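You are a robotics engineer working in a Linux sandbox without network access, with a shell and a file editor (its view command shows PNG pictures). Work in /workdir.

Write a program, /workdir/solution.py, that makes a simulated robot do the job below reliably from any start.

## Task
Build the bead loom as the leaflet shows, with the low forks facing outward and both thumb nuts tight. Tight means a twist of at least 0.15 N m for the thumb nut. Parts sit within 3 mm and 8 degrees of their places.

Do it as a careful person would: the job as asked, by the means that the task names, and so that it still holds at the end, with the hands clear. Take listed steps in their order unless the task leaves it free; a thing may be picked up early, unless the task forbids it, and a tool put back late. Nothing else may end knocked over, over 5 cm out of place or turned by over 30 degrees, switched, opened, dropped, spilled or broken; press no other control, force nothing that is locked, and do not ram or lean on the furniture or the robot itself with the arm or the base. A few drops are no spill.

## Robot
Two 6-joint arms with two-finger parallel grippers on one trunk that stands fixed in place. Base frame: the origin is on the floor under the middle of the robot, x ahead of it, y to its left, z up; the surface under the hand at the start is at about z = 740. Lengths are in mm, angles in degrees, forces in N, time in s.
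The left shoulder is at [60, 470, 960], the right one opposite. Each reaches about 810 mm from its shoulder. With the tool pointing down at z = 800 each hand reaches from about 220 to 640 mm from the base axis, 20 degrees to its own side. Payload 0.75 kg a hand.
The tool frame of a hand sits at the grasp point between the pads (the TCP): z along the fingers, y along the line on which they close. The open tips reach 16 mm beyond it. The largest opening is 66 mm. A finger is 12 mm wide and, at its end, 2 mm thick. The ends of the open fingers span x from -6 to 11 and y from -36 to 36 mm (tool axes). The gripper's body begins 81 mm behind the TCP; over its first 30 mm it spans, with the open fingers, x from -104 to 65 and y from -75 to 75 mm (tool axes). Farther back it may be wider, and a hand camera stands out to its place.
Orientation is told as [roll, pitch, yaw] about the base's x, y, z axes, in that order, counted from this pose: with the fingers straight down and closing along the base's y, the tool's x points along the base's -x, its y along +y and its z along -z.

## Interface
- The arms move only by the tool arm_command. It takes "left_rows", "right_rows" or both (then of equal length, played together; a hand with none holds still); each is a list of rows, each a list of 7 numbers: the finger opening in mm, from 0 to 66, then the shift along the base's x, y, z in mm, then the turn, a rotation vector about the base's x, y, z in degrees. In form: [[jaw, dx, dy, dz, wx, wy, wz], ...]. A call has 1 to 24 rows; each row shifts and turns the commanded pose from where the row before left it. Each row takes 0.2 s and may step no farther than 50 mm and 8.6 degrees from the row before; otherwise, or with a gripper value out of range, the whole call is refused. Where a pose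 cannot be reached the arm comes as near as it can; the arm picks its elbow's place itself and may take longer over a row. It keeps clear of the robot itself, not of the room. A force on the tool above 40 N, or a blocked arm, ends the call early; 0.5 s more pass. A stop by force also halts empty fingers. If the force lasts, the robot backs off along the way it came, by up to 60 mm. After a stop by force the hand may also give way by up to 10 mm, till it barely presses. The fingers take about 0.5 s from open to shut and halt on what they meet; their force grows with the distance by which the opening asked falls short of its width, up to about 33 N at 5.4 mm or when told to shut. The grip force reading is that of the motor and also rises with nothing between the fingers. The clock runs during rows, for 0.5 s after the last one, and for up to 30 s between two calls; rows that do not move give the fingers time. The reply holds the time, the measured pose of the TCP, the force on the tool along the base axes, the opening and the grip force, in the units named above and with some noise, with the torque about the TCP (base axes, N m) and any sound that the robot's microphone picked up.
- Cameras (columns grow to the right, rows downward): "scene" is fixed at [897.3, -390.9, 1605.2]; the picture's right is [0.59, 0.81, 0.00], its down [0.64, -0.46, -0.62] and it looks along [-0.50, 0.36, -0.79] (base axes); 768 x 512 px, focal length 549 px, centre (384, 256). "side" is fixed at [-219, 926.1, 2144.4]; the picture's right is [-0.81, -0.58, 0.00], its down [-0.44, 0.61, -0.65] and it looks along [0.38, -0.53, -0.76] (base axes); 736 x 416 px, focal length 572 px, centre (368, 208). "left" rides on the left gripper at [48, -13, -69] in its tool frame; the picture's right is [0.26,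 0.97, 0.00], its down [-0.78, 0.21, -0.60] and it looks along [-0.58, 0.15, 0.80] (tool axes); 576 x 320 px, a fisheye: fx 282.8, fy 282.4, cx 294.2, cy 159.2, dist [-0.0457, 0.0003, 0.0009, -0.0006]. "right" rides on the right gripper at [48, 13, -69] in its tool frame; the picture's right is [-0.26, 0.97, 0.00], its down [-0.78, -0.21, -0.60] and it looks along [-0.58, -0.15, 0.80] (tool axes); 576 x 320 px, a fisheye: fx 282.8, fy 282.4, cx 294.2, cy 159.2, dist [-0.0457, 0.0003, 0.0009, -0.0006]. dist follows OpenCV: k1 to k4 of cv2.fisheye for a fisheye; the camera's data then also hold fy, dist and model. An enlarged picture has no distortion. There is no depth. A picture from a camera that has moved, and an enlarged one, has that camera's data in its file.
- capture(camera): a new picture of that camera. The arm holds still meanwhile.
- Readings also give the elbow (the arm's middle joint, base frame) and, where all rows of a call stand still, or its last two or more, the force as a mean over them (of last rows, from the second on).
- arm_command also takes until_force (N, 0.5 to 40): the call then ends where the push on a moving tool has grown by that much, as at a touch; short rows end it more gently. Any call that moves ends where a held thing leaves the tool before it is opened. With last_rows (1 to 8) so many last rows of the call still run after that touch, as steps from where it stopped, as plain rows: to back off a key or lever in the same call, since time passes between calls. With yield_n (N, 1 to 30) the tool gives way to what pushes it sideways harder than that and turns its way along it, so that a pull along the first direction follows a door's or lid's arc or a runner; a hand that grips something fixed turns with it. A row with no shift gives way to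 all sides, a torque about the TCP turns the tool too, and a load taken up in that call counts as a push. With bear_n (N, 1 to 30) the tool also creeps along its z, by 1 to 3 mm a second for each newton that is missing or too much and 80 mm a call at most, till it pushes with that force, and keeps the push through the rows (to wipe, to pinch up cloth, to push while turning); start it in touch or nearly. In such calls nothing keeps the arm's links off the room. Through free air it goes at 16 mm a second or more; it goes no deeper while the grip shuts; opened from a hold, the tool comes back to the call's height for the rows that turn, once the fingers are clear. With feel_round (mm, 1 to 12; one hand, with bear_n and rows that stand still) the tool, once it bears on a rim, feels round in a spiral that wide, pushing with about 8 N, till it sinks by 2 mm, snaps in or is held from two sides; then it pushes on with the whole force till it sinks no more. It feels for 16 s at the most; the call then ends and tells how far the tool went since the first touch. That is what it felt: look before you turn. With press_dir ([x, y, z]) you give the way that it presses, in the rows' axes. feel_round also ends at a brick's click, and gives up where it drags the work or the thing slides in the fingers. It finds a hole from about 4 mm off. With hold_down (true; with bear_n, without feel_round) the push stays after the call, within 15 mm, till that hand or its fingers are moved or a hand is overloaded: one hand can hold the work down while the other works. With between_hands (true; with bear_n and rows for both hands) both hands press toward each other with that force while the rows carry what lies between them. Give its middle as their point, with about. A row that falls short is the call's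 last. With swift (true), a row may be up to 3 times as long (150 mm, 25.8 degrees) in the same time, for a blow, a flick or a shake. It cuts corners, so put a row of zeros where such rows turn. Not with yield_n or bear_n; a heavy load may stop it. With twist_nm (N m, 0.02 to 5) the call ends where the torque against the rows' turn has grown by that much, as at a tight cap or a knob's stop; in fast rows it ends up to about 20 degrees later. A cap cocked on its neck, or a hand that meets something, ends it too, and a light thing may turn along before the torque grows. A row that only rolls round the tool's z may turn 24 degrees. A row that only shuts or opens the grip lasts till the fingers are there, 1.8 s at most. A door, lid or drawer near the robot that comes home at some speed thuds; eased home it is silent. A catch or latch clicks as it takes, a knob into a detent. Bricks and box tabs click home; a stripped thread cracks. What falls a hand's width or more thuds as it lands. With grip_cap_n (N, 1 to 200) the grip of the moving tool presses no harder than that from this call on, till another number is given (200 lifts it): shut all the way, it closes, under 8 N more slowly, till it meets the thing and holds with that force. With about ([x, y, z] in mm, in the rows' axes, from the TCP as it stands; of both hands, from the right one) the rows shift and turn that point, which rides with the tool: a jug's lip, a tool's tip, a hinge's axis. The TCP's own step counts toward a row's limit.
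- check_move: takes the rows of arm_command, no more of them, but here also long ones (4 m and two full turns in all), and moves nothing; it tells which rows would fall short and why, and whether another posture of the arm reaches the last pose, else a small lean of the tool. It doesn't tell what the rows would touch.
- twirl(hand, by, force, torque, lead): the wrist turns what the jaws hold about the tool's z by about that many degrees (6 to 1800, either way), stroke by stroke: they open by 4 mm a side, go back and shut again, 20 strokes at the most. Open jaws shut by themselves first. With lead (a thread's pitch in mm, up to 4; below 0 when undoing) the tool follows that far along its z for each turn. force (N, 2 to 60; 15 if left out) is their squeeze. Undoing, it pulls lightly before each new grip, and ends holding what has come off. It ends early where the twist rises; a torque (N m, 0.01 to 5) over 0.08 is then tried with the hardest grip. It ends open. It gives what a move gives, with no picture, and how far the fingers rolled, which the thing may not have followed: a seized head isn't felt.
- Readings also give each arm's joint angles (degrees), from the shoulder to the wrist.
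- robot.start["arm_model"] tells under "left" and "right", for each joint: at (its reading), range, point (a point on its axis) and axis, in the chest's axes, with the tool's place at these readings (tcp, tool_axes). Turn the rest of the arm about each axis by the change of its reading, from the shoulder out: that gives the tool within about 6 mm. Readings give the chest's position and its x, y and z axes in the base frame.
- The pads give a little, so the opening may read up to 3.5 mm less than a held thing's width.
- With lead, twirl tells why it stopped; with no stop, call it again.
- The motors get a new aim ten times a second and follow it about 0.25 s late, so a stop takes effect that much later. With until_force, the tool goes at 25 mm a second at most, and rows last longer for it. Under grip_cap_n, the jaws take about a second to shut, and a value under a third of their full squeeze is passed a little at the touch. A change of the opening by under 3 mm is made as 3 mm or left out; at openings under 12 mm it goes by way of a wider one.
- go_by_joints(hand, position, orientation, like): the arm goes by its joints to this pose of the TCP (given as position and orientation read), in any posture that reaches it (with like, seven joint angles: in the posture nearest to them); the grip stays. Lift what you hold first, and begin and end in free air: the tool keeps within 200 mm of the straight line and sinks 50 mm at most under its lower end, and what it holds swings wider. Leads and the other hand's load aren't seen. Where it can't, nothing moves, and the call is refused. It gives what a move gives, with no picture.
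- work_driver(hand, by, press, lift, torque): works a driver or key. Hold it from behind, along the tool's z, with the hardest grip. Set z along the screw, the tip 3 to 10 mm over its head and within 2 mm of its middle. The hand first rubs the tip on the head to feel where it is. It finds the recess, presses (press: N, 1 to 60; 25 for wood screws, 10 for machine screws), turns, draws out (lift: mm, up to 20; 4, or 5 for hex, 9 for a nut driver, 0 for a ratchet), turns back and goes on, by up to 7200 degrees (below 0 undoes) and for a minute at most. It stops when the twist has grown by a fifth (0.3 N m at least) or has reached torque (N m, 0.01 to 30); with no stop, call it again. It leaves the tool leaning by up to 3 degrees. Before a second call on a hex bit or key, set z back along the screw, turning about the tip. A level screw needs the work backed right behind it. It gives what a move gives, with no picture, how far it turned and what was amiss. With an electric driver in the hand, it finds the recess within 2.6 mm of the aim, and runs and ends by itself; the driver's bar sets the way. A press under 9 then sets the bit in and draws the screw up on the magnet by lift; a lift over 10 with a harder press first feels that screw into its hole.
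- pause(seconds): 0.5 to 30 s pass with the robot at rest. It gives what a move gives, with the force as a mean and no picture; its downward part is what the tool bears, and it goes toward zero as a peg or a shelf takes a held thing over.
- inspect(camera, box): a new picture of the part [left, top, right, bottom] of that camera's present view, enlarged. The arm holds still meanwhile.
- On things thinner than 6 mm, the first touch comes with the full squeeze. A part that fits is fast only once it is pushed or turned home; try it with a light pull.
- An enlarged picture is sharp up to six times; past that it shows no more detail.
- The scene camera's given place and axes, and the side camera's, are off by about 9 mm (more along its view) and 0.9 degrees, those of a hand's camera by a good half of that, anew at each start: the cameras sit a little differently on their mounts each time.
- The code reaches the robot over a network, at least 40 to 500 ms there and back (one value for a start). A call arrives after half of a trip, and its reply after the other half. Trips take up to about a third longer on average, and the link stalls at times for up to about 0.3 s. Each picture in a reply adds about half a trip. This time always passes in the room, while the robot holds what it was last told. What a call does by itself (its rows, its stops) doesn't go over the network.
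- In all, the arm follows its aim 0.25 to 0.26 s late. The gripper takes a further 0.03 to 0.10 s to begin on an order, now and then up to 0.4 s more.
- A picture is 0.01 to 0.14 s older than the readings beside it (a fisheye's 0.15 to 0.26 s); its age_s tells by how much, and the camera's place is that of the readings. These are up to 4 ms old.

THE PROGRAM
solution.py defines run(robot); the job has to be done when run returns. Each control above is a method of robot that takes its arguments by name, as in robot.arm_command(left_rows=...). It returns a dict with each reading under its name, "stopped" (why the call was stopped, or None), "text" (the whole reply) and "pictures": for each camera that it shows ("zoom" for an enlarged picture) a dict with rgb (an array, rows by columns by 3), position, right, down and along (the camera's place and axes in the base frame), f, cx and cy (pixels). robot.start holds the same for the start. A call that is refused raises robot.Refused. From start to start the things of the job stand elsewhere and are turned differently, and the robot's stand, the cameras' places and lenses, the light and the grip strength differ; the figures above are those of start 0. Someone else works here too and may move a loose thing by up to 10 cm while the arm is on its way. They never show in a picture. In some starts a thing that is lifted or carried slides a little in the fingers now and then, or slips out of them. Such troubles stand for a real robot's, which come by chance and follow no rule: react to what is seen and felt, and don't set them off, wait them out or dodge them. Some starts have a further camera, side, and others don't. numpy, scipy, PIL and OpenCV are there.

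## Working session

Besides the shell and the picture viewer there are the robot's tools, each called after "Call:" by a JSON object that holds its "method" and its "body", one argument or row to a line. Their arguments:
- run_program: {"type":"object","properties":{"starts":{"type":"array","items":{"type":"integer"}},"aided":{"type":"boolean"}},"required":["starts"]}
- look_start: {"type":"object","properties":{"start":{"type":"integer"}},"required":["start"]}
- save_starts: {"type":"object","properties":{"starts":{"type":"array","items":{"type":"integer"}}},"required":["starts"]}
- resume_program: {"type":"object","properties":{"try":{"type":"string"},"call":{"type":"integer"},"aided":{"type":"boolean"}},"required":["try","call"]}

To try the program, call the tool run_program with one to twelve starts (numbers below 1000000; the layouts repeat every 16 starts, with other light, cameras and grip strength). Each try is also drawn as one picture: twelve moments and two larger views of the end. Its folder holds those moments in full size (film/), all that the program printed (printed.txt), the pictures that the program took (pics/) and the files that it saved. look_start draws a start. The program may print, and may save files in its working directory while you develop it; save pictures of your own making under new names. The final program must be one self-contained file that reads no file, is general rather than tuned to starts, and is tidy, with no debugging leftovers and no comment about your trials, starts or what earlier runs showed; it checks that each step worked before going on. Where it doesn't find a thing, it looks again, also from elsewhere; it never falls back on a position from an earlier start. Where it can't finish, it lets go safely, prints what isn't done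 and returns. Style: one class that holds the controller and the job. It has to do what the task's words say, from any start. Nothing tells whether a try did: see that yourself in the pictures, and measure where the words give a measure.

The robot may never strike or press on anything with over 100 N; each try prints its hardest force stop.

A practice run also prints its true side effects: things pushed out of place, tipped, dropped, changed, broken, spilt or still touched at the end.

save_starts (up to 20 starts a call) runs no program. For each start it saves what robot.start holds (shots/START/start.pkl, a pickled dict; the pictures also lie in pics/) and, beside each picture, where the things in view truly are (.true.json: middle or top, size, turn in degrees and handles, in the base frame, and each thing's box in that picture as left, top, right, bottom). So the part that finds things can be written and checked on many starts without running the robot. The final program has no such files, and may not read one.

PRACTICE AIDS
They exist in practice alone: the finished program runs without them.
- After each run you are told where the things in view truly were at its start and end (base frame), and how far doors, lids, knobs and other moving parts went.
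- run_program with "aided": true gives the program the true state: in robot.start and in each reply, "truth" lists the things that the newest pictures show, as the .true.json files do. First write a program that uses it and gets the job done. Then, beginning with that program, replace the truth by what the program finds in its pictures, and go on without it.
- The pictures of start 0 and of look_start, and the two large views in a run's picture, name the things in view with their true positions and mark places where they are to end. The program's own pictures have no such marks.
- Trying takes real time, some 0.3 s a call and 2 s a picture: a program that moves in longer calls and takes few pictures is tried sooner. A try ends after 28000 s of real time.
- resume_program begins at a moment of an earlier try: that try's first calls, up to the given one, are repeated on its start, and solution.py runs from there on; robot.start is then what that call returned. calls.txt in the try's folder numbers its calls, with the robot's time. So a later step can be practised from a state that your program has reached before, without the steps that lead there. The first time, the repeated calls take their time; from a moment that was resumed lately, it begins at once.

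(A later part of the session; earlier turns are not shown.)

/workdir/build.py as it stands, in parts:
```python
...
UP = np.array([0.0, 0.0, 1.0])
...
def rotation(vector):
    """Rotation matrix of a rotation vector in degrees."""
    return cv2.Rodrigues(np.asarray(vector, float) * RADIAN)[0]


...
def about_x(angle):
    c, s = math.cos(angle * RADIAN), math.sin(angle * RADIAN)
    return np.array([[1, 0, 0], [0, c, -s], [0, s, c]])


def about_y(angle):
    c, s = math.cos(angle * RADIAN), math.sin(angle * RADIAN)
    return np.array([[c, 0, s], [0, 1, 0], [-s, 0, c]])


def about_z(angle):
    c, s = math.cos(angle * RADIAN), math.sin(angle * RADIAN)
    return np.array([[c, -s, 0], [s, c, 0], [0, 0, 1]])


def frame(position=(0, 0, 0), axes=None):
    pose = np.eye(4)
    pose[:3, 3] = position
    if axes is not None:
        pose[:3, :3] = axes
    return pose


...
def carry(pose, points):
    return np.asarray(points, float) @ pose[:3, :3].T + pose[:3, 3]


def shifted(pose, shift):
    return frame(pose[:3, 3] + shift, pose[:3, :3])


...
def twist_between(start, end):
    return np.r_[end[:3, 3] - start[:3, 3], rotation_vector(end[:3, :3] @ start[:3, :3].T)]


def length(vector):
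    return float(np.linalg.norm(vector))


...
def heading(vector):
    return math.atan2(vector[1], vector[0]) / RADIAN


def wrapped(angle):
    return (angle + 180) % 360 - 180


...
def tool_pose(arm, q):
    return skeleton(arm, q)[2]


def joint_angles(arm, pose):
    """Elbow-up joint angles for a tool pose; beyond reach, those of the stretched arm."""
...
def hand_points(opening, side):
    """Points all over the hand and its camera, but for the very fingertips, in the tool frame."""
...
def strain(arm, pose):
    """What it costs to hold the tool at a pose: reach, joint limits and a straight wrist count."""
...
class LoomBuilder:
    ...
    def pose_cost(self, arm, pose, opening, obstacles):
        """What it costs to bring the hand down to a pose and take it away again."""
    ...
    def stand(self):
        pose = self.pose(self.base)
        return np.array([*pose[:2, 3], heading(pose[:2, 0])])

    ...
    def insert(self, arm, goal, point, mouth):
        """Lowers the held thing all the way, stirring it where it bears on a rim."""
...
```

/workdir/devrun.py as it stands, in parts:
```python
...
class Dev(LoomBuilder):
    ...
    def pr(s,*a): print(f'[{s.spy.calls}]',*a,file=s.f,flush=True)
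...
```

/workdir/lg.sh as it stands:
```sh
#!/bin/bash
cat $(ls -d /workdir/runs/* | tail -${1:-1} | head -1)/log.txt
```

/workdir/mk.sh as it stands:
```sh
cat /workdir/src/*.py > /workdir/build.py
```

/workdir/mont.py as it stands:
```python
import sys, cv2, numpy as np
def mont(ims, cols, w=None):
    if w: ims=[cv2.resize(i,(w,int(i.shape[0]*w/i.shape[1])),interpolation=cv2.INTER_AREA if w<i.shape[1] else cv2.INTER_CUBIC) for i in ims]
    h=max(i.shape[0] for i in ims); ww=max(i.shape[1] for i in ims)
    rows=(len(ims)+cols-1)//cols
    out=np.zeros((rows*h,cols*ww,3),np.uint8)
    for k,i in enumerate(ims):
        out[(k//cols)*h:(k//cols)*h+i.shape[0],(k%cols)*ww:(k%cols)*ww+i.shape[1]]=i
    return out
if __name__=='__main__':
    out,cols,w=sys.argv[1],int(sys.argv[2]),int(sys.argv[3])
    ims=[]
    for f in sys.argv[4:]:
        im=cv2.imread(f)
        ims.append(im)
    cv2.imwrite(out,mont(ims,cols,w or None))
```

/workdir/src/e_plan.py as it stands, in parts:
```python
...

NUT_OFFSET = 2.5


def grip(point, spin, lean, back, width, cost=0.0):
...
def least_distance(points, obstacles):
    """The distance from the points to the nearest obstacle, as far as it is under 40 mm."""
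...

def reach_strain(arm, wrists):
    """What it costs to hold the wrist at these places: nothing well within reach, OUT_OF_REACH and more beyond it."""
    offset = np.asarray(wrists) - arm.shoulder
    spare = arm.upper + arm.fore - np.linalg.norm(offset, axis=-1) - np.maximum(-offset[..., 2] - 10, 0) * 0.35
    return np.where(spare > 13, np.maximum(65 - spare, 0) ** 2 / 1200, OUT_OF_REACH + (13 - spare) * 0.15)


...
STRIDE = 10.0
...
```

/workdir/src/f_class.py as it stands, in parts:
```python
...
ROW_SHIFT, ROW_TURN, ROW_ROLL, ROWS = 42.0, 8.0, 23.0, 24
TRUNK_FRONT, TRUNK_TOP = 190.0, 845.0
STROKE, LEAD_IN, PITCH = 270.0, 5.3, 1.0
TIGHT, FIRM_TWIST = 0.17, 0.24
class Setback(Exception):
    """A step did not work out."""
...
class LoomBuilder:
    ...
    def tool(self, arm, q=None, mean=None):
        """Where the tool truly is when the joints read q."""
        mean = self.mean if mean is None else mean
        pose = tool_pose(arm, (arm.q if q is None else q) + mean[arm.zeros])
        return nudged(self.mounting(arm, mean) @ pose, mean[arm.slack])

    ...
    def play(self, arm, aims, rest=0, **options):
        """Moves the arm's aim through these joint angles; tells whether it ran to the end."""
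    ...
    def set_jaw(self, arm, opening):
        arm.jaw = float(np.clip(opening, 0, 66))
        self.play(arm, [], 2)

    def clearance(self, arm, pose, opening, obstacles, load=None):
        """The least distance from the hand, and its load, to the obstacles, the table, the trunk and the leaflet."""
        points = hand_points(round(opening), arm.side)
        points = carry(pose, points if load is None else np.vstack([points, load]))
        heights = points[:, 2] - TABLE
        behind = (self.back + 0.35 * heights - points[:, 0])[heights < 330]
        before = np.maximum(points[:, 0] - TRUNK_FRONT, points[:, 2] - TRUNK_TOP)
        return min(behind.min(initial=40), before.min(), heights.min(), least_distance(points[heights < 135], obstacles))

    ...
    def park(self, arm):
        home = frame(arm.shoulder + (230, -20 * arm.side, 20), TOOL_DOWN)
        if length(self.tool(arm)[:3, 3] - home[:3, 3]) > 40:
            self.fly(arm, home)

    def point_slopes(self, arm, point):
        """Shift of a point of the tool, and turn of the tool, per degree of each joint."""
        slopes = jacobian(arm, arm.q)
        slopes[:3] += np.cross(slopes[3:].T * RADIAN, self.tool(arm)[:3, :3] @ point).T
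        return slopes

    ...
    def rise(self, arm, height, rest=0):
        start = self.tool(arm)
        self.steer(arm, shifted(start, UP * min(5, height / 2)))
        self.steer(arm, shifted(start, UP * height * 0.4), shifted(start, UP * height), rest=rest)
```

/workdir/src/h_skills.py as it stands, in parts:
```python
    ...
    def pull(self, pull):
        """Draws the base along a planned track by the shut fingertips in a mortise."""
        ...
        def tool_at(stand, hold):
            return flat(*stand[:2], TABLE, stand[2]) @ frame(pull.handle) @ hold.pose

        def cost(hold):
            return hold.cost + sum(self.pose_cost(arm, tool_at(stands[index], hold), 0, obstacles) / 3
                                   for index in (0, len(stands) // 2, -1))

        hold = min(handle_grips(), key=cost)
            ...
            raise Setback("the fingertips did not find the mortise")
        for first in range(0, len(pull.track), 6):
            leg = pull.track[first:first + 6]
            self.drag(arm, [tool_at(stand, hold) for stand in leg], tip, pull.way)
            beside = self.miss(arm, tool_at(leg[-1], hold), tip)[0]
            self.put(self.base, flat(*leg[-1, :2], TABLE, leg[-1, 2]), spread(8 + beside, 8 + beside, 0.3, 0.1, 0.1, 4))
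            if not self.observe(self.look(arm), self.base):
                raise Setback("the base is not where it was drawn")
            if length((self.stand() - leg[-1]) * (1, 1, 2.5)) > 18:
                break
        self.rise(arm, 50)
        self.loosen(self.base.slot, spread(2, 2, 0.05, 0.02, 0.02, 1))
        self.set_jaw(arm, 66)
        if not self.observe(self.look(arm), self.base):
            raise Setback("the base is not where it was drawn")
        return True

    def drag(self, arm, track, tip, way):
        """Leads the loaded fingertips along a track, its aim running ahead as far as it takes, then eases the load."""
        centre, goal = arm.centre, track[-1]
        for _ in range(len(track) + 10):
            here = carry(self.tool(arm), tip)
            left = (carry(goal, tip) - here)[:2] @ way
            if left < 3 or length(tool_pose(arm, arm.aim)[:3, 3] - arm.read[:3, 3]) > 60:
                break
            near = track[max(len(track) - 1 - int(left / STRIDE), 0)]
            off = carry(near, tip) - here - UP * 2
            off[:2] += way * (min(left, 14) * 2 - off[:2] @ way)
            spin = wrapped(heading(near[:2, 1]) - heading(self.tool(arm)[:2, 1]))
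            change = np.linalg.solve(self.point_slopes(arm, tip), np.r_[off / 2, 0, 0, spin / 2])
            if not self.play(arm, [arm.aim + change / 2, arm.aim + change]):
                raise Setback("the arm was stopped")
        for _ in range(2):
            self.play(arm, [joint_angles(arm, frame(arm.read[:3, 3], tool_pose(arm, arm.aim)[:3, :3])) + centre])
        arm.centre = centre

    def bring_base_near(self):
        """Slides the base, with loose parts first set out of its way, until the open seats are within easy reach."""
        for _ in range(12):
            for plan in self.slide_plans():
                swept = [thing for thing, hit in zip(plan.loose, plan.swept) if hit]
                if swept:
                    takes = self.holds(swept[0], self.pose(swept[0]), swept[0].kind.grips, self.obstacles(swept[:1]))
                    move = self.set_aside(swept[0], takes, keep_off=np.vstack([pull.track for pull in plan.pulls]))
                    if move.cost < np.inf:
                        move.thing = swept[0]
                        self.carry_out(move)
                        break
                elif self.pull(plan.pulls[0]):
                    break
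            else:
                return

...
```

View /workdir/runs/018_start1/film.png

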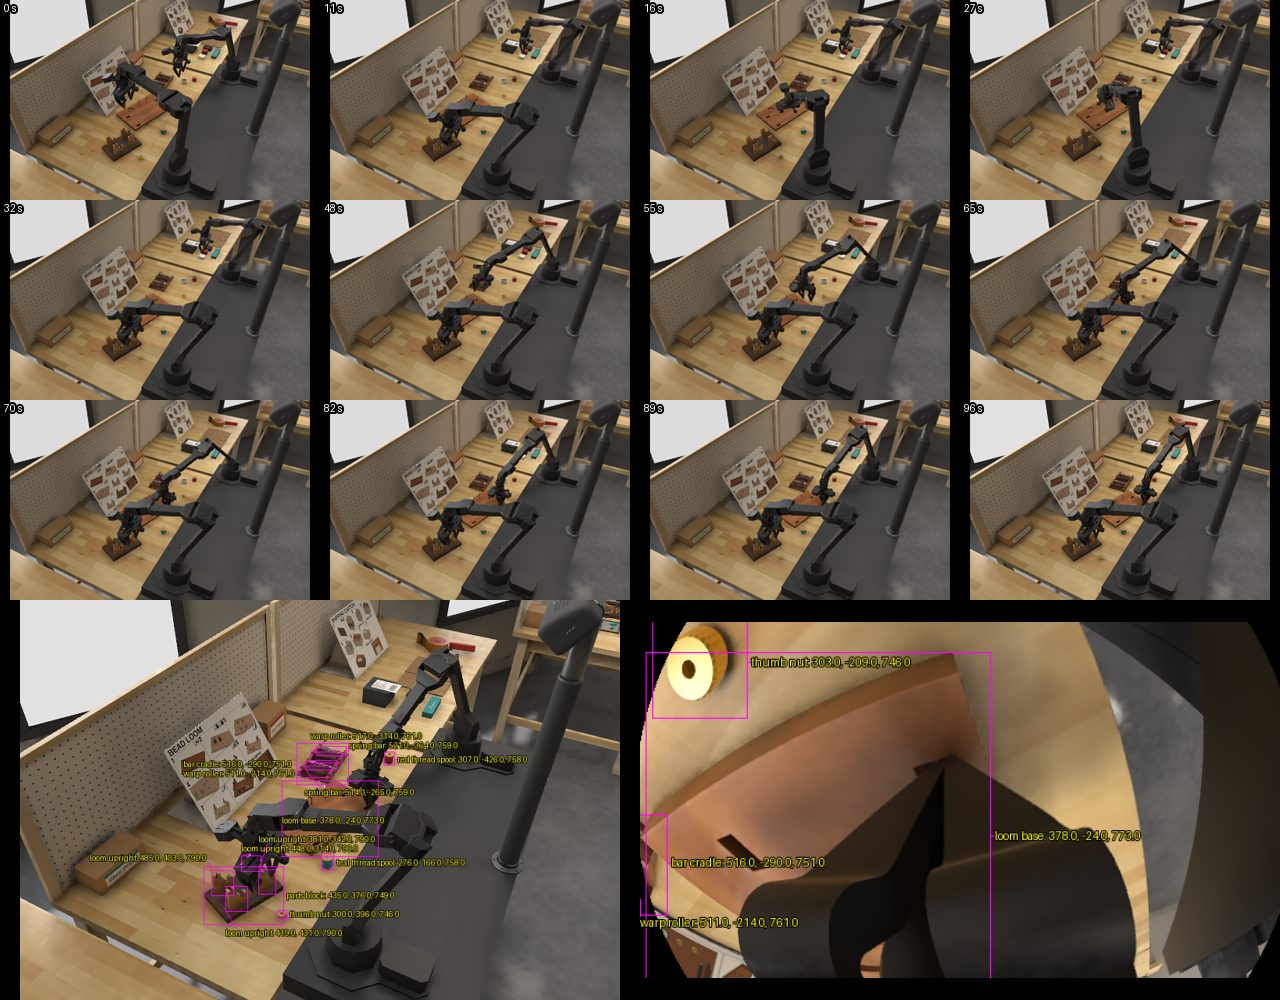

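```bash
cd /workdir && cp solution.py sol_aided.py && cat > solution.py <<'EOF'
import sys,re; sys.path.insert(0,'/workdir')
from devrun import *
def run(robot):
    d=Dev(robot); out=[]
    for a in d.arms: d.park(a)
    a=d.arms[1]; start=tool_pose(a,a.aim); first=True
    for y,z in ((-120,760),(-120,790),(-300,760),(-470,760),(50,760)):
      for spin in range(0,360,30):
        for lean in ((0,0),(0,-20),(0,20),(20,0)) if (y,z)==(-120,760) else ((0,0),):
            R=about_x(lean[0])@about_y(lean[1])@about_z(spin)@TOOL_DOWN
            P=frame((370,y,z),R); t=twist_between(start,P)
            rows=[[0.0]+t.tolist()]+[[0.,-8,0,0,0,0,0]]*23
            r=robot.check_move(right_rows=rows)
            if first: d.pr(r['text']); d.pr({k:v for k,v in r.items() if k!='text'}); first=False
            out.append((y,z,spin,lean,r['text']))
    pickle.dump(out,open('chk.pkl','wb'))
EOF
python3 -c "import solution"
```

```text
(no output)
```

Call:
{"method": "run_program", "body": {
  "starts": [1],
  "aided": true
}}

```text
start 1: the program ran to its end; ended at 30 s after 98 calls; force stops 0; side effects: none; picture: runs/019_start1/film.png
truly, at the start (base frame, mm): loom base middle [465.0, 56.0, 773.0], turned 71.0 degrees; loom upright middle [485.0, 403.0, 790.0], turned -113.0 degrees; loom upright middle [419.0, 431.0, 790.0], turned -113.0 degrees; loom upright middle [448.0, 314.0, 790.0], turned -113.0 degrees; loom upright middle [381.0, 342.0, 790.0], turned -113.0 degrees; warp roller middle [511.0, -214.0, 761.0], turned -86.0 degrees; spring bar middle [514.0, -265.0, 759.0], turned -86.0 degrees; warp roller middle [517.0, -314.0, 761.0], turned -86.0 degrees; spring bar middle [521.0, -364.0, 759.0], turned -86.0 degrees; teal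 thread spool middle [276.0, 166.0, 758.0], turned -124.0 degrees; red thread spool middle [307.0, -426.0, 758.0], turned -23.0 degrees; bead cup middle [365.0, -366.0, 754.0], turned 90.0 degrees; thumb nut middle [300.0, 396.0, 746.0], turned -93.0 degrees; thumb nut middle [303.0, -209.0, 746.0], turned 19.0 degrees; parts block middle [435.0, 376.0, 749.0], turned -113.0 degrees
truly, at the end (base frame, mm): loom base middle [465.0, 56.0, 773.0], turned 71.0 degrees; loom upright middle [485.0, 403.0, 790.0], turned -113.0 degrees; loom upright middle [419.0, 431.0, 790.0], turned -113.0 degrees; loom upright middle [448.0, 314.0, 790.0], turned -113.0 degrees; loom upright middle [381.0, 342.0, 790.0], turned -113.0 degrees; warp roller middle [511.0, -214.0, 761.0], turned -86.0 degrees; spring bar middle [514.0, -265.0, 759.0], turned -86.0 degrees; warp roller middle [517.0, -314.0, 761.0], turned -86.0 degrees; spring bar middle [521.0, -364.0, 759.0], turned -86.0 degrees; teal thread spool middle [276.0, 166.0, 758.0], turned -124.0 degrees; red thread spool middle [307.0, -426.0, 758.0], turned -23.0 degrees; bead cup middle [365.0, -366.0, 754.0], turned 90.0 degrees; thumb nut middle [300.0, 396.0, 746.0], turned -93.0 degrees; thumb nut middle [303.0, -209.0, 746.0], turned 19.0 degrees; parts block middle [435.0, 376.0, 749.0], turned -113.0 degrees; white earring box middle [372.0, -768.0, 753.0], turned -94.0 degrees
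```

```bash
cd /workdir && ./lg.sh | cut -c1-300 | head -30; python3 - <<'EOF'
import pickle,re
o=pickle.load(open('runs/019_start1/chk.pkl','rb'))
for y,z,s,l,t in o:
    m=re.findall(r'row (\d+)[^;]*?: ([^;]*); short by ([\d.]+) mm',t)
    print(y,z,s,l,[(370-8*(int(a)-1),b[-14:],c) for a,b,c in m[:2]])
EOF
```

```text
[2] right hand would fall short: row 19, 20, 21, 22, 23, 24 (row 19: the arm would meet the robot's body; short by 8.0 mm and 0.0 degrees; no clear posture reaches the last pose from here)
[2] {'stopped': None, 'right hand would fall short': "row 19, 20, 21, 22, 23, 24 (row 19: the arm would meet the robot's body; short by 8.0 mm and 0.0 degrees; no clear posture reaches the last pose from here)", 'truth': [{'name': 'loom base', 'centre': [465.0, 56.0, 773.0], 'size': [320.0, 190.0, 6
-120 760 0 (0, 0) [(226, "e robot's body", '8.0')]
-120 760 0 (0, -20) [(258, "e robot's body", '10.0')]
-120 760 0 (0, 20) [(186, "e robot's body", '4.0')]
-120 760 0 (20, 0) [(226, "e robot's body", '9.0')]
-120 760 30 (0, 0) [(226, "e robot's body", '6.0')]
-120 760 30 (0, -20) [(258, "e robot's body", '9.0')]
-120 760 30 (0, 20) [(210, "e robot's body", '3.0')]
-120 760 30 (20, 0) [(234, "e robot's body", '6.0')]
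-120 760 60 (0, 0) [(234, "e robot's body", '10.0')]
-120 760 60 (0, -20) [(274, "e robot's body", '6.0')]
-120 760 60 (0, 20) [(218, "e robot's body", '6.0')]
-120 760 60 (20, 0) [(234, "e robot's body", '10.0')]
-120 760 90 (0, 0) [(234, "e robot's body", '5.0')]
-120 760 90 (0, -20) [(274, "e robot's body", '9.0')]
-120 760 90 (0, 20) [(210, "e robot's body", '10.0')]
-120 760 90 (20, 0) [(250, "e robot's body", '4.0')]
-120 760 120 (0, 0) [(234, "e robot's body", '9.0')]
-120 760 120 (0, -20) [(274, "e robot's body", '8.0')]
-120 760 120 (0, 20) [(218, "e robot's body", '5.0')]
-120 760 120 (20, 0) [(242, "e robot's body", '10.0')]
-120 760 150 (0, 0) [(226, "e robot's body", '5.0')]
-120 760 150 (0, -20) [(306, "e robot's body", '9.0')]
-120 760 150 (0, 20) [(202, "e robot's body", '8.0')]
-120 760 150 (20, 0) [(226, "e robot's body", '7.0')]
-120 760 180 (0, 0) [(370, ' the shoulder)', '112.0')]
-120 760 180 (0, -20) [(370, ' the shoulder)', '134.0')]
-120 760 180 (0, 20) [(370, ' the shoulder)', '99.0')]
-120 760 180 (20, 0) [(370, ' the shoulder)', '43.0')]
-120 760 210 (0, 0) [(370, ' the shoulder)', '56.0')]
-120 760 210 (0, -20) [(370, ' the shoulder)', '104.0')]
-120 760 210 (0, 20) [(370, ' the shoulder)', '30.0')]
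-120 760 210 (20, 0) [(258, "e robot's body", '8.0')]
-120 760 240 (0, 0) [(274, ' the shoulder)', '10.0')]
-120 760 240 (0, -20) [(370, ' the shoulder)', '56.0')]
-120 760 240 (0, 20) [(218, "e robot's body", '5.0')]
-120 760 240 (20, 0) [(242, "e robot's body", '6.0')]
-120 760 270 (0, 0) [(234, "e robot's body", '5.0')]
-120 760 270 (0, -20) [(314, ' the shoulder)', '9.0')]
-120 760 270 (0, 20) [(210, "e robot's body", '11.0')]
-120 760 270 (20, 0) [(250, "e robot's body", '4.0')]
-120 760 300 (0, 0) [(234, "e robot's body", '10.0')]
-120 760 300 (0, -20) [(274, "e robot's body", '6.0')]
-120 760 300 (0, 20) [(218, "e robot's body", '6.0')]
-120 760 300 (20, 0) [(242, "e robot's body", '9.0')]
-120 760 330 (0, 0) [(226, "e robot's body", '6.0')]
-120 760 330 (0, -20) [(250, "e robot's body", '8.0')]
-120 760 330 (0, 20) [(210, "e robot's body", '3.0')]
-120 760 330 (20, 0) [(226, "e robot's body", '6.0')]
-120 790 0 (0, 0) [(194, "e robot's body", '7.0')]
-120 790 30 (0, 0) [(218, "e robot's body", '9.0')]
-120 790 60 (0, 0) [(234, "e robot's body", '6.0')]
-120 790 90 (0, 0) [(226, "e robot's body", '11.0')]
-120 790 120 (0, 0) [(234, "e robot's body", '6.0')]
-120 790 150 (0, 0) [(218, "e robot's body", '8.0')]
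-120 790 180 (0, 0) [(370, ' the shoulder)', '109.0')]
-120 790 210 (0, 0) [(370, ' the shoulder)', '55.0')]
-120 790 240 (0, 0) [(274, ' the shoulder)', '10.0')]
-120 790 270 (0, 0) [(226, "e robot's body", '11.0')]
-120 790 300 (0, 0) [(234, "e robot's body", '6.0')]
-120 790 330 (0, 0) [(218, "e robot's body", '9.0')]
-300 760 0 (0, 0) [(226, "e robot's body", '8.0')]
-300 760 30 (0, 0) [(226, "e robot's body", '7.0')]
-300 760 60 (0, 0) [(234, "e robot's body", '10.0')]
-300 760 90 (0, 0) [(234, "e robot's body", '5.0')]
-300 760 120 (0, 0) [(234, "e robot's body", '9.0')]
-300 760 150 (0, 0) [(226, "e robot's body", '5.0')]
-300 760 180 (0, 0) [(370, ' the shoulder)', '49.0')]
-300 760 210 (0, 0) [(370, ' the shoulder)', '4.0')]
-300 760 240 (0, 0) [(234, "e robot's body", '10.0')]
-300 760 270 (0, 0) [(234, "e robot's body", '5.0')]
-300 760 300 (0, 0) [(234, "e robot's body", '10.0')]
-300 760 330 (0, 0) [(226, "e robot's body", '6.0')]
-470 760 0 (0, 0) [(226, "e robot's body", '8.0')]
-470 760 30 (0, 0) [(226, "e robot's body", '7.0')]
-470 760 60 (0, 0) [(234, "e robot's body", '10.0')]
-470 760 90 (0, 0) [(242, "e robot's body", '4.0')]
-470 760 120 (0, 0) [(242, "e robot's body", '5.0')]
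-470 760 150 (0, 0) [(266, "e robot's body", '5.0')]
-470 760 180 (0, 0) [(370, ' the shoulder)', '4.0')]
-470 760 210 (0, 0) [(266, "e robot's body", '8.0')]
-470 760 240 (0, 0) [(242, "e robot's body", '4.0')]
-470 760 270 (0, 0) [(242, "e robot's body", '5.0')]
-470 760 300 (0, 0) [(242, "e robot's body", '3.0')]
-470 760 330 (0, 0) [(226, "e robot's body", '6.0')]
50 760 0 (0, 0) [(370, ' the shoulder)', '5.0')]
50 760 30 (0, 0) [(370, ' the shoulder)', '6.0')]
50 760 60 (0, 0) [(370, ' the shoulder)', '6.0')]
50 760 90 (0, 0) [(370, ' the shoulder)', '6.0')]
50 760 120 (0, 0) [(370, ' the shoulder)', '7.0')]
50 760 150 (0, 0) [(370, ' the shoulder)', '6.0')]
50 760 180 (0, 0) [(370, ' the shoulder)', '182.0')]
50 760 210 (0, 0) [(370, ' the shoulder)', '114.0')]
50 760 240 (0, 0) [(370, ' the shoulder)', '11.0')]
50 760 270 (0, 0) [(370, ' the shoulder)', '6.0')]
50 760 300 (0, 0) [(370, ' the shoulder)', '6.0')]
50 760 330 (0, 0) [(370, ' the shoulder)', '5.0')]
```

```bash
cd /workdir && cat > t_c.py <<'EOF'
from dev import *
L=pickle.load(open('runs/018_start1/log.pkl','rb'))
ck=pickle.load(open(glob.glob('runs/018_start1/ck_*.pkl')[0],'rb')); arm=ck['arms'][1]
for m in L['moves']:
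    if m['call']>=56:
        out=[]
        for T in (m['T'],tool_pose(arm,m['q']),tool_pose(arm,m['aim'])):
            p=carry(T,hand_points(0,1)); b=np.maximum(p[:,0]-180,p[:,2]-833); i=b.argmin()
            out.append((T[:3,3].round(),round(b[i]),hand_points(0,1)[i].round()))
        print(m['call'],out,m['T'][:3,2].round(2),m['T'][:3,0].round(2),m['F'])
EOF
python3 t_c.py; tail -22 runs/018_start1/calls.txt | cut -c1-250
```

```text
56 [(array([ 281., -104.,  768.]), 30, array([ 24.,  76., -81.])), (array([ 282., -104.,  766.]), 28, array([ 24.,  76., -81.])), (array([ 273., -104.,  766.]), 20, array([ 24.,  76., -81.]))] [-0.1   0.12 -0.99] [-0.31 -0.95 -0.08] [9.1, 10.2, -0.5]
57 [(array([ 272., -112.,  768.]), 22, array([ 24.,  76., -81.])), (array([ 272., -112.,  765.]), 18, array([ 24.,  76., -81.])), (array([ 263., -114.,  764.]), 17, array([ 24.,  76., -81.]))] [-0.09  0.12 -0.99] [-0.31 -0.95 -0.09] [9.9, 10.2, 0.9]
58 [(array([ 268., -115.,  768.]), 22, array([ 24.,  76., -81.])), (array([ 269., -116.,  766.]), 19, array([ 24.,  76., -81.])), (array([ 257., -119.,  762.]), 15, array([ 24.,  76., -81.]))] [-0.09  0.12 -0.99] [-0.31 -0.95 -0.09] [10.8, 11.4, 1.5]
59 [(array([ 267., -114.,  772.]), 27, array([ 24.,  76., -81.])), (array([ 268., -115.,  770.]), 23, array([ 24.,  76., -81.])), (array([ 274., -107.,  775.]), 27, array([ 24.,  76., -81.]))] [-0.1   0.11 -0.99] [-0.28 -0.96 -0.08] [-3.4, -5.5, 0.4]
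60 [(array([ 270., -111.,  773.]), 26, array([ 24.,  76., -81.])), (array([ 271., -111.,  771.]), 23, array([ 24.,  76., -81.])), (array([ 274., -106.,  779.]), 29, array([ 24.,  76., -81.]))] [-0.08  0.14 -0.99] [-0.29 -0.95 -0.11] [4.1, 7.2, -3.5]
62 [(array([ 266., -118.,  771.]), 23, array([ 24.,  76., -81.])), (array([ 266., -118.,  769.]), 20, array([ 24.,  76., -81.])), (array([ 264., -116.,  774.]), 23, array([ 24.,  61., -81.]))] [-0.07  0.15 -0.99] [-0.29 -0.95 -0.12] [7.0, 9.1, -5.2]
63 [(array([ 263., -122.,  772.]), 23, array([ 24.,  61., -81.])), (array([ 263., -122.,  769.]), 20, array([ 24.,  76., -81.])), (array([ 257., -123.,  770.]), 19, array([ 24.,  61., -81.]))] [-0.06  0.16 -0.98] [-0.3  -0.94 -0.14] [8.5, 10.8, -1.9]
64 [(array([ 263., -122.,  772.]), 21, array([ 24.,  61., -81.])), (array([ 262., -122.,  770.]), 19, array([ 24.,  76., -81.])), (array([ 252., -126.,  766.]), 15, array([ 24.,  61., -81.]))] [-0.04  0.17 -0.98] [-0.3  -0.94 -0.15] [10.1, 11.8, 1.1]
65 [(array([ 262., -123.,  772.]), 20, array([ 24.,  61., -81.])), (array([ 261., -123.,  770.]), 18, array([ 24.,  61., -81.])), (array([ 248., -129.,  762.]), 11, array([ 24.,  61., -81.]))] [-0.03  0.18 -0.98] [-0.3  -0.94 -0.17] [12.4, 11.1, 4.4]
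66 [(array([ 262., -123.,  772.]), 19, array([ 24.,  61., -81.])), (array([ 261., -123.,  770.]), 17, array([ 24.,  61., -81.])), (array([ 244., -132.,  758.]), 7, array([ 24.,  61., -81.]))] [-0.03  0.2  -0.98] [-0.3  -0.94 -0.18] [10.5, 11.2, 8.8]
67 [(array([ 262., -123.,  772.]), 19, array([ 24.,  61., -81.])), (array([ 261., -123.,  770.]), 17, array([ 24.,  61., -81.])), (array([ 240., -134.,  754.]), 3, array([ 24.,  61., -81.]))] [-0.02  0.2  -0.98] [-0.3  -0.94 -0.18] [10.8, 10.0, 9.6]
68 [(array([ 262., -123.,  772.]), 19, array([ 24.,  61., -81.])), (array([ 261., -123.,  770.]), 17, array([ 24.,  61., -81.])), (array([ 261., -123.,  770.]), 17, array([ 24.,  61., -81.]))] [-0.02  0.2  -0.98] [-0.3  -0.94 -0.18] [11.2, 9.6, 10.6]
47 72.8 s arm_command
48 73.9 s arm_command
49 75.1 s arm_command
50 76.2 s arm_command
51 77.2 s arm_command
52 77.4 s inspect
53 78.9 s arm_command
54 80.0 s arm_command
55 81.2 s arm_command
56 82.4 s arm_command
57 83.5 s arm_command
58 84.7 s arm_command
59 85.8 s arm_command
60 86.7 s arm_command
61 87.0 s inspect
62 88.5 s arm_command
63 89.7 s arm_command
64 90.9 s arm_command
65 92.1 s arm_command
66 93.2 s arm_command
67 94.4 s arm_command
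68 95.4 s arm_command
```

```bash
cd /workdir && cat > solution.py <<'EOF'
import sys,re; sys.path.insert(0,'/workdir')
from devrun import *
def run(robot):
    d=Dev(robot); out=[]
    for a in d.arms: d.park(a)
    a=d.arms[1]; start=tool_pose(a,a.aim); rng=np.random.default_rng(0)
    L=pickle.load(open('/workdir/runs/018_start1/log.pkl','rb'))
    special=[tool_pose(a,m[k]) for m in L['moves'] if m['call'] in (64,67) for k in ('aim','q')]
    for jaw in (66,0):
      d.set_jaw(a,jaw)
      for i in range(90):
        R=rotation(about_z(rng.uniform(0,360))[:,0]*rng.uniform(0,35))@about_z(rng.uniform(-140,140))@TOOL_DOWN; y,z=rng.uniform(-400,-150),rng.uniform(745,800)
        if i<4: R=special[i][:3,:3]; y,z=special[i][1:3,3]
        P=frame((330,y,z),R)
        if strain(a,P)==np.inf: continue
        t=twist_between(start,P)
        rows=[[float(jaw)]+t.tolist()]+[[float(jaw),-7,0,0,0,0,0]]*23
        r=robot.check_move(right_rows=rows)
        out.append((jaw,P,r['text']))
    pickle.dump(out,open('chk.pkl','wb'))
EOF
python3 -c "import solution"
```

```text
(no output)
```

Call:
{"method": "run_program", "body": {
  "starts": [1],
  "aided": true
}}

```text
start 1: the program ran to its end; ended at 49 s after 164 calls; force stops 0; side effects: none; picture: runs/020_start1/film.png
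truly, at the start (base frame, mm): loom base middle [465.0, 56.0, 773.0], turned 71.0 degrees; loom upright middle [485.0, 403.0, 790.0], turned -113.0 degrees; loom upright middle [419.0, 431.0, 790.0], turned -113.0 degrees; loom upright middle [448.0, 314.0, 790.0], turned -113.0 degrees; loom upright middle [381.0, 342.0, 790.0], turned -113.0 degrees; warp roller middle [511.0, -214.0, 761.0], turned -86.0 degrees; spring bar middle [514.0, -265.0, 759.0], turned -86.0 degrees; warp roller middle [517.0, -314.0, 761.0], turned -86.0 degrees; spring bar middle [521.0, -364.0, 759.0], turned -86.0 degrees; teal thread spool middle [276.0, 166.0, 758.0], turned -124.0 degrees; red thread spool middle [307.0, -426.0, 758.0], turned -23.0 degrees; bead cup middle [365.0, -366.0, 754.0], turned 90.0 degrees; thumb nut middle [300.0, 396.0, 746.0], turned -93.0 degrees; thumb nut middle [303.0, -209.0, 746.0], turned 19.0 degrees; parts block middle [435.0, 376.0, 749.0], turned -113.0 degrees
truly, at the end (base frame, mm): loom base middle [465.0, 56.0, 773.0], turned 71.0 degrees; loom upright middle [485.0, 403.0, 790.0], turned -113.0 degrees; loom upright middle [419.0, 431.0, 790.0], turned -113.0 degrees; loom upright middle [448.0, 314.0, 790.0], turned -113.0 degrees; loom upright middle [381.0, 342.0, 790.0], turned -113.0 degrees; warp roller middle [511.0, -214.0, 761.0], turned -86.0 degrees; spring bar middle [514.0, -265.0, 759.0], turned -86.0 degrees; warp roller middle [517.0, -314.0, 761.0], turned -86.0 degrees; spring bar middle [521.0, -364.0, 759.0], turned -86.0 degrees; teal thread spool middle [276.0, 166.0, 758.0], turned -124.0 degrees; red thread spool middle [307.0, -426.0, 758.0], turned -23.0 degrees; bead cup middle [365.0, -366.0,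 754.0], turned 90.0 degrees; thumb nut middle [300.0, 396.0, 746.0], turned -93.0 degrees; thumb nut middle [303.0, -209.0, 746.0], turned 19.0 degrees; parts block middle [435.0, 376.0, 749.0], turned -113.0 degrees; white earring box middle [372.0, -768.0, 753.0], turned -94.0 degrees
```

```bash
cd /workdir && cat > t_c.py <<'EOF'
from dev import *
import re
o=pickle.load(open('runs/020_start1/chk.pkl','rb'))
rows=[]
for i,(jaw,P,t) in enumerate(o):
    m=re.findall(r'row (\d+): ([^;]*); short by ([\d.]+) mm',t)
    if not m or 'body' not in m[0][1]: continue
    x=330-7*(int(m[0][0])-1)+float(m[0][2]); T=shifted(P,(x-330,0,0))
    r=[]
    for j in (jaw,66):
        p=carry(T,hand_points(j,1)); b=np.maximum(p[:,0]-180,p[:,2]-833); k=b.argmin(); r+=[round(b[k]),hand_points(j,1)[k].round().tolist(),'x' if p[k,0]-180>p[k,2]-833 else 'z']
    rows.append((r[0],i,jaw,T[:3,3].round().tolist(),T[:3,2].round(2).tolist(),round(heading(-T[:3,0])),r))
for r in rows[:4]: print(r)
rows.sort(key=lambda r:r[0])
print(np.percentile([r[0] for r in rows if r[2]==0],[0,10,50,90,100]),np.percentile([r[0] for r in rows if r[2]==66],[0,10,50,90,100]))
for r in rows[-22:]: print(r[1:])
EOF
python3 t_c.py
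```

```text
(-3, 0, 66, [241.0, -126.0, 766.0], [-0.04, 0.1, -0.99], 75, [-3, [30.0, 60.0, -53.0], 'x', -3, [30.0, 60.0, -53.0], 'x'])
(-2, 1, 66, [242.0, -122.0, 770.0], [-0.03, 0.12, -0.99], 75, [-2, [30.0, 60.0, -53.0], 'x', -2, [30.0, 60.0, -53.0], 'x'])
(4, 2, 66, [250.0, -134.0, 754.0], [-0.04, 0.1, -0.99], 76, [4, [24.0, 76.0, -81.0], 'z', 4, [24.0, 76.0, -81.0], 'z'])
(-2, 3, 66, [243.0, -123.0, 770.0], [-0.01, 0.15, -0.99], 75, [-2, [30.0, 60.0, -53.0], 'x', -2, [30.0, 60.0, -53.0], 'x'])
[-10.  -6.  -2.   1.  13.] [-11.   -5.4  -2.    0.4   4. ]
(139, 0, [196.0, -216.0, 778.0], [-0.34, -0.1, -0.93], -42, [0, [22.0, -26.0, -42.0], 'x', -18, [15.0, -49.0, -18.0], 'x'])
(147, 0, [198.0, -290.0, 794.0], [-0.21, -0.12, -0.97], 104, [0, [-20.0, 21.0, -31.0], 'x', -24, [-10.0, 44.0, -6.0], 'z'])
(154, 0, [193.0, -353.0, 794.0], [-0.36, 0.09, -0.93], 0, [0, [8.0, -3.0, 13.0], 'x', -1, [8.0, -36.0, 13.0], 'x'])
(36, 66, [196.0, -378.0, 799.0], [-0.3, 0.11, -0.95], 8, [1, [8.0, 36.0, 13.0], 'x', 1, [8.0, 36.0, 13.0], 'x'])
(41, 66, [195.0, -172.0, 787.0], [-0.31, -0.4, -0.86], -11, [1, [8.0, -36.0, 13.0], 'x', 1, [8.0, -36.0, 13.0], 'x'])
(45, 66, [219.0, -280.0, 790.0], [-0.51, 0.23, -0.83], 81, [1, [8.0, 36.0, 13.0], 'x', 1, [8.0, 36.0, 13.0], 'x'])
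(49, 66, [242.0, -298.0, 745.0], [-0.16, -0.28, -0.95], -108, [1, [-8.0, -76.0, -81.0], 'x', 1, [-8.0, -76.0, -81.0], 'x'])
(72, 66, [216.0, -399.0, 763.0], [-0.52, 0.16, -0.84], -112, [1, [-3.0, -36.0, 13.0], 'x', 1, [-3.0, -36.0, 13.0], 'x'])
(96, 0, [192.0, -351.0, 788.0], [-0.25, 0.08, -0.97], 4, [1, [8.0, 3.0, 13.0], 'x', -1, [8.0, 36.0, 13.0], 'x'])
(104, 0, [195.0, -304.0, 779.0], [-0.53, -0.11, -0.84], -28, [1, [8.0, -3.0, 13.0], 'x', -9, [8.0, -36.0, 13.0], 'x'])
(150, 0, [211.0, -352.0, 787.0], [0.01, 0.0, -1.0], 18, [1, [27.0, 26.0, -48.0], 'z', -4, [18.0, 57.0, -37.0], 'x'])
(151, 0, [247.0, -286.0, 748.0], [-0.04, -0.33, -0.94], -56, [1, [24.0, -76.0, -81.0], 'z', 1, [24.0, -76.0, -81.0], 'z'])
(76, 66, [254.0, -373.0, 779.0], [0.09, -0.39, -0.92], 71, [2, [-24.0, 76.0, -81.0], 'x', 2, [-24.0, 76.0, -81.0], 'x'])
(93, 0, [195.0, -397.0, 769.0], [-0.33, -0.1, -0.94], -99, [2, [-24.0, -26.0, -42.0], 'x', -27, [-15.0, -49.0, -18.0], 'x'])
(129, 0, [222.0, -304.0, 755.0], [-0.26, 0.26, -0.93], -65, [3, [-8.0, -76.0, -81.0], 'z', -9, [30.0, -60.0, -53.0], 'x'])
(2, 66, [250.0, -134.0, 754.0], [-0.04, 0.1, -0.99], 76, [4, [24.0, 76.0, -81.0], 'z', 4, [24.0, 76.0, -81.0], 'z'])
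(19, 66, [250.0, -169.0, 760.0], [-0.02, -0.14, -0.99], 85, [4, [-24.0, 76.0, -81.0], 'z', 4, [-24.0, 76.0, -81.0], 'z'])
(82, 0, [250.0, -134.0, 754.0], [-0.04, 0.1, -0.99], 76, [4, [24.0, 76.0, -81.0], 'z', 4, [24.0, 76.0, -81.0], 'z'])
(121, 0, [230.0, -281.0, 753.0], [-0.13, -0.07, -0.99], 63, [4, [-24.0, 76.0, -81.0], 'x', -10, [30.0, 60.0, -53.0], 'x'])
(146, 0, [213.0, -396.0, 765.0], [-0.26, 0.12, -0.96], 137, [9, [-26.0, 26.0, -48.0], 'x', -12, [-24.0, 58.0, -42.0], 'x'])
(140, 0, [217.0, -372.0, 754.0], [-0.35, 0.1, -0.93], -134, [11, [-104.0, 23.0, -84.0], 'z', -2, [-26.0, -60.0, -48.0], 'x'])
(117, 0, [243.0, -327.0, 767.0], [0.03, 0.04, -1.0], -137, [13, [-104.0, 23.0, -84.0], 'z', 1, [-27.0, -60.0, -59.0], 'x'])
```

```bash
cd /workdir && python3 - <<'EOF'
s=open('src/h_skills.py').read()
s=s.replace('''            return hold.cost + sum(self.pose_cost(arm, tool_at(stands[index], hold), 0, obstacles) / 3
                                   for index in (0, len(stands) // 2, -1))
''','''            poses = [tool_at(stands[index], hold) for index in (0, len(stands) // 2, -1)]
            if trunk_distance(carry(shifted(poses[-1], np.r_[pull.way * 18, -6]), hand_points(0, arm.side))) < 0:
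                return np.inf
            return hold.cost + sum(self.pose_cost(arm, pose, 0, obstacles) for pose in poses) / 3
''')
s=s.replace('''            if length((self.stand() - leg[-1]) * (1, 1, 2.5)) > 18:
                break
        self.rise(arm, 50)
''','''            if length((self.stand() - leg[-1]) * (1, 1, 2.5)) > 18:
                break
        self.ease(arm)
        self.rise(arm, 50)
''')
old=s[s.index('    def drag(self'):s.index('    def bring_base_near')]
new='''    def drag(self, arm, track, tip, way):
        """Leads the loaded fingertips along a track, the aim running ahead as far as it takes."""
        centre, goal = arm.centre, track[-1]
        for _ in range(len(track) + 6):
            here = carry(self.tool(arm), tip)
            left = (carry(goal, tip) - here)[:2] @ way
            if left < 3 or length(tool_pose(arm, arm.aim)[:3, 3] - arm.read[:3, 3]) > 40:
                break
            near = track[max(len(track) - 1 - int(left / STRIDE), 0)]
            off = (carry(near, tip) - here - UP * 1.5) * (0.5, 0.5, 0.8)
            off[:2] += way * (min(left, 14) - off[:2] @ way)
            spin = wrapped(heading(near[:2, 1]) - heading(self.tool(arm)[:2, 1]))
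            change = np.linalg.solve(self.point_slopes(arm, tip), np.r_[off, 0, 0, spin / 2])
            if trunk_distance(carry(tool_pose(arm, arm.aim + change), hand_points(0, arm.side))) < -5:
                break
            if not self.play(arm, [arm.aim + change / 2, arm.aim + change]):
                raise Setback("the arm was stopped")
        arm.centre = centre

    def ease(self, arm):
        """Takes the aim back to where the hand has got, so that it no longer pulls."""
        aim, centre = tool_pose(arm, arm.aim), arm.centre
        self.play(arm, [joint_angles(arm, shifted(aim, (arm.read - aim)[:3, 3] * (1, 1, 0)))])
        arm.centre = centre

'''
s=s.replace(old,new)
open('src/h_skills.py','w').write(s)
s=open('src/f_class.py').read()
s=s.replace('''        before = np.maximum(points[:, 0] - TRUNK_FRONT, points[:, 2] - TRUNK_TOP)
        return min(behind.min(initial=40), before.min(), heights.min(), least_distance(points[heights < 135], obstacles))''',
'''        near = least_distance(points[heights < 135], obstacles)
        return min(behind.min(initial=40), trunk_distance(points), heights.min(), near)''')
s=s.replace('TRUNK_FRONT, TRUNK_TOP = 190.0, 845.0\n','')
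open('src/f_class.py','w').write(s)
s=open('src/e_plan.py').read()
s=s.replace('NUT_OFFSET = 2.5\n','NUT_OFFSET = 2.5\nTRUNK_FRONT, TRUNK_TOP = 190.0, 845.0\n')
s=s.replace('''def reach_strain(''','''def trunk_distance(points):
    return np.maximum(points[:, 0] - TRUNK_FRONT, points[:, 2] - TRUNK_TOP).min()


def reach_strain(''')
open('src/e_plan.py','w').write(s)
EOF
sh mk.sh; cp sol_aided.py solution.py; python3 -c "import solution"
```

```text
(no output)
```

Call:
{"method": "run_program", "body": {
  "starts": [1],
  "aided": true
}}

```text
start 1: the program ran to its end; ended at 455 s after 299 calls; force stops 1, the hardest at 43 N; side effects: none; picture: runs/021_start1/film.png
truly, at the start (base frame, mm): loom base middle [465.0, 56.0, 773.0], turned 71.0 degrees; loom upright middle [485.0, 403.0, 790.0], turned -113.0 degrees; loom upright middle [419.0, 431.0, 790.0], turned -113.0 degrees; loom upright middle [448.0, 314.0, 790.0], turned -113.0 degrees; loom upright middle [381.0, 342.0, 790.0], turned -113.0 degrees; warp roller middle [511.0, -214.0, 761.0], turned -86.0 degrees; spring bar middle [514.0, -265.0, 759.0], turned -86.0 degrees; warp roller middle [517.0, -314.0, 761.0], turned -86.0 degrees; spring bar middle [521.0, -364.0, 759.0], turned -86.0 degrees; teal thread spool middle [276.0, 166.0, 758.0], turned -124.0 degrees; red thread spool middle [307.0, -426.0, 758.0], turned -23.0 degrees; bead cup middle [365.0, -366.0, 754.0], turned 90.0 degrees; thumb nut middle [300.0, 396.0, 746.0], turned -93.0 degrees; thumb nut middle [303.0, -209.0, 746.0], turned 19.0 degrees; parts block middle [435.0, 376.0, 749.0], turned -113.0 degrees
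truly, at the end (base frame, mm): loom base middle [373.0, -27.0, 773.0], turned 72.0 degrees; loom upright middle [485.0, 403.0, 790.0], turned -113.0 degrees; loom upright middle [419.0, 431.0, 790.0], turned -113.0 degrees; loom upright middle [448.0, 314.0, 790.0], turned -113.0 degrees; loom upright middle [381.0, 342.0, 790.0], turned -113.0 degrees; warp roller middle [511.0, -214.0, 761.0], turned -86.0 degrees; spring bar middle [514.0, -265.0, 759.0], turned -86.0 degrees; warp roller middle [517.0, -314.0, 761.0], turned -86.0 degrees; spring bar middle [521.0, -364.0, 759.0], turned -86.0 degrees; teal thread spool middle [412.0, -110.0, 778.0], turned -152.0 degrees; red thread spool middle [431.0, -48.0, 778.0], turned 160.0 degrees; bead cup middle [365.0, -366.0, 754.0], turned 90.0 degrees; thumb nut middle [300.0, 396.0, 746.0], turned -93.0 degrees; thumb nut middle [432.0, -48.0, 802.0], turned 129.0 degrees; parts block middle [435.0, 376.0, 749.0], turned -113.0 degrees; white earring box middle [372.0, -768.0, 753.0], turned -94.0 degrees
```

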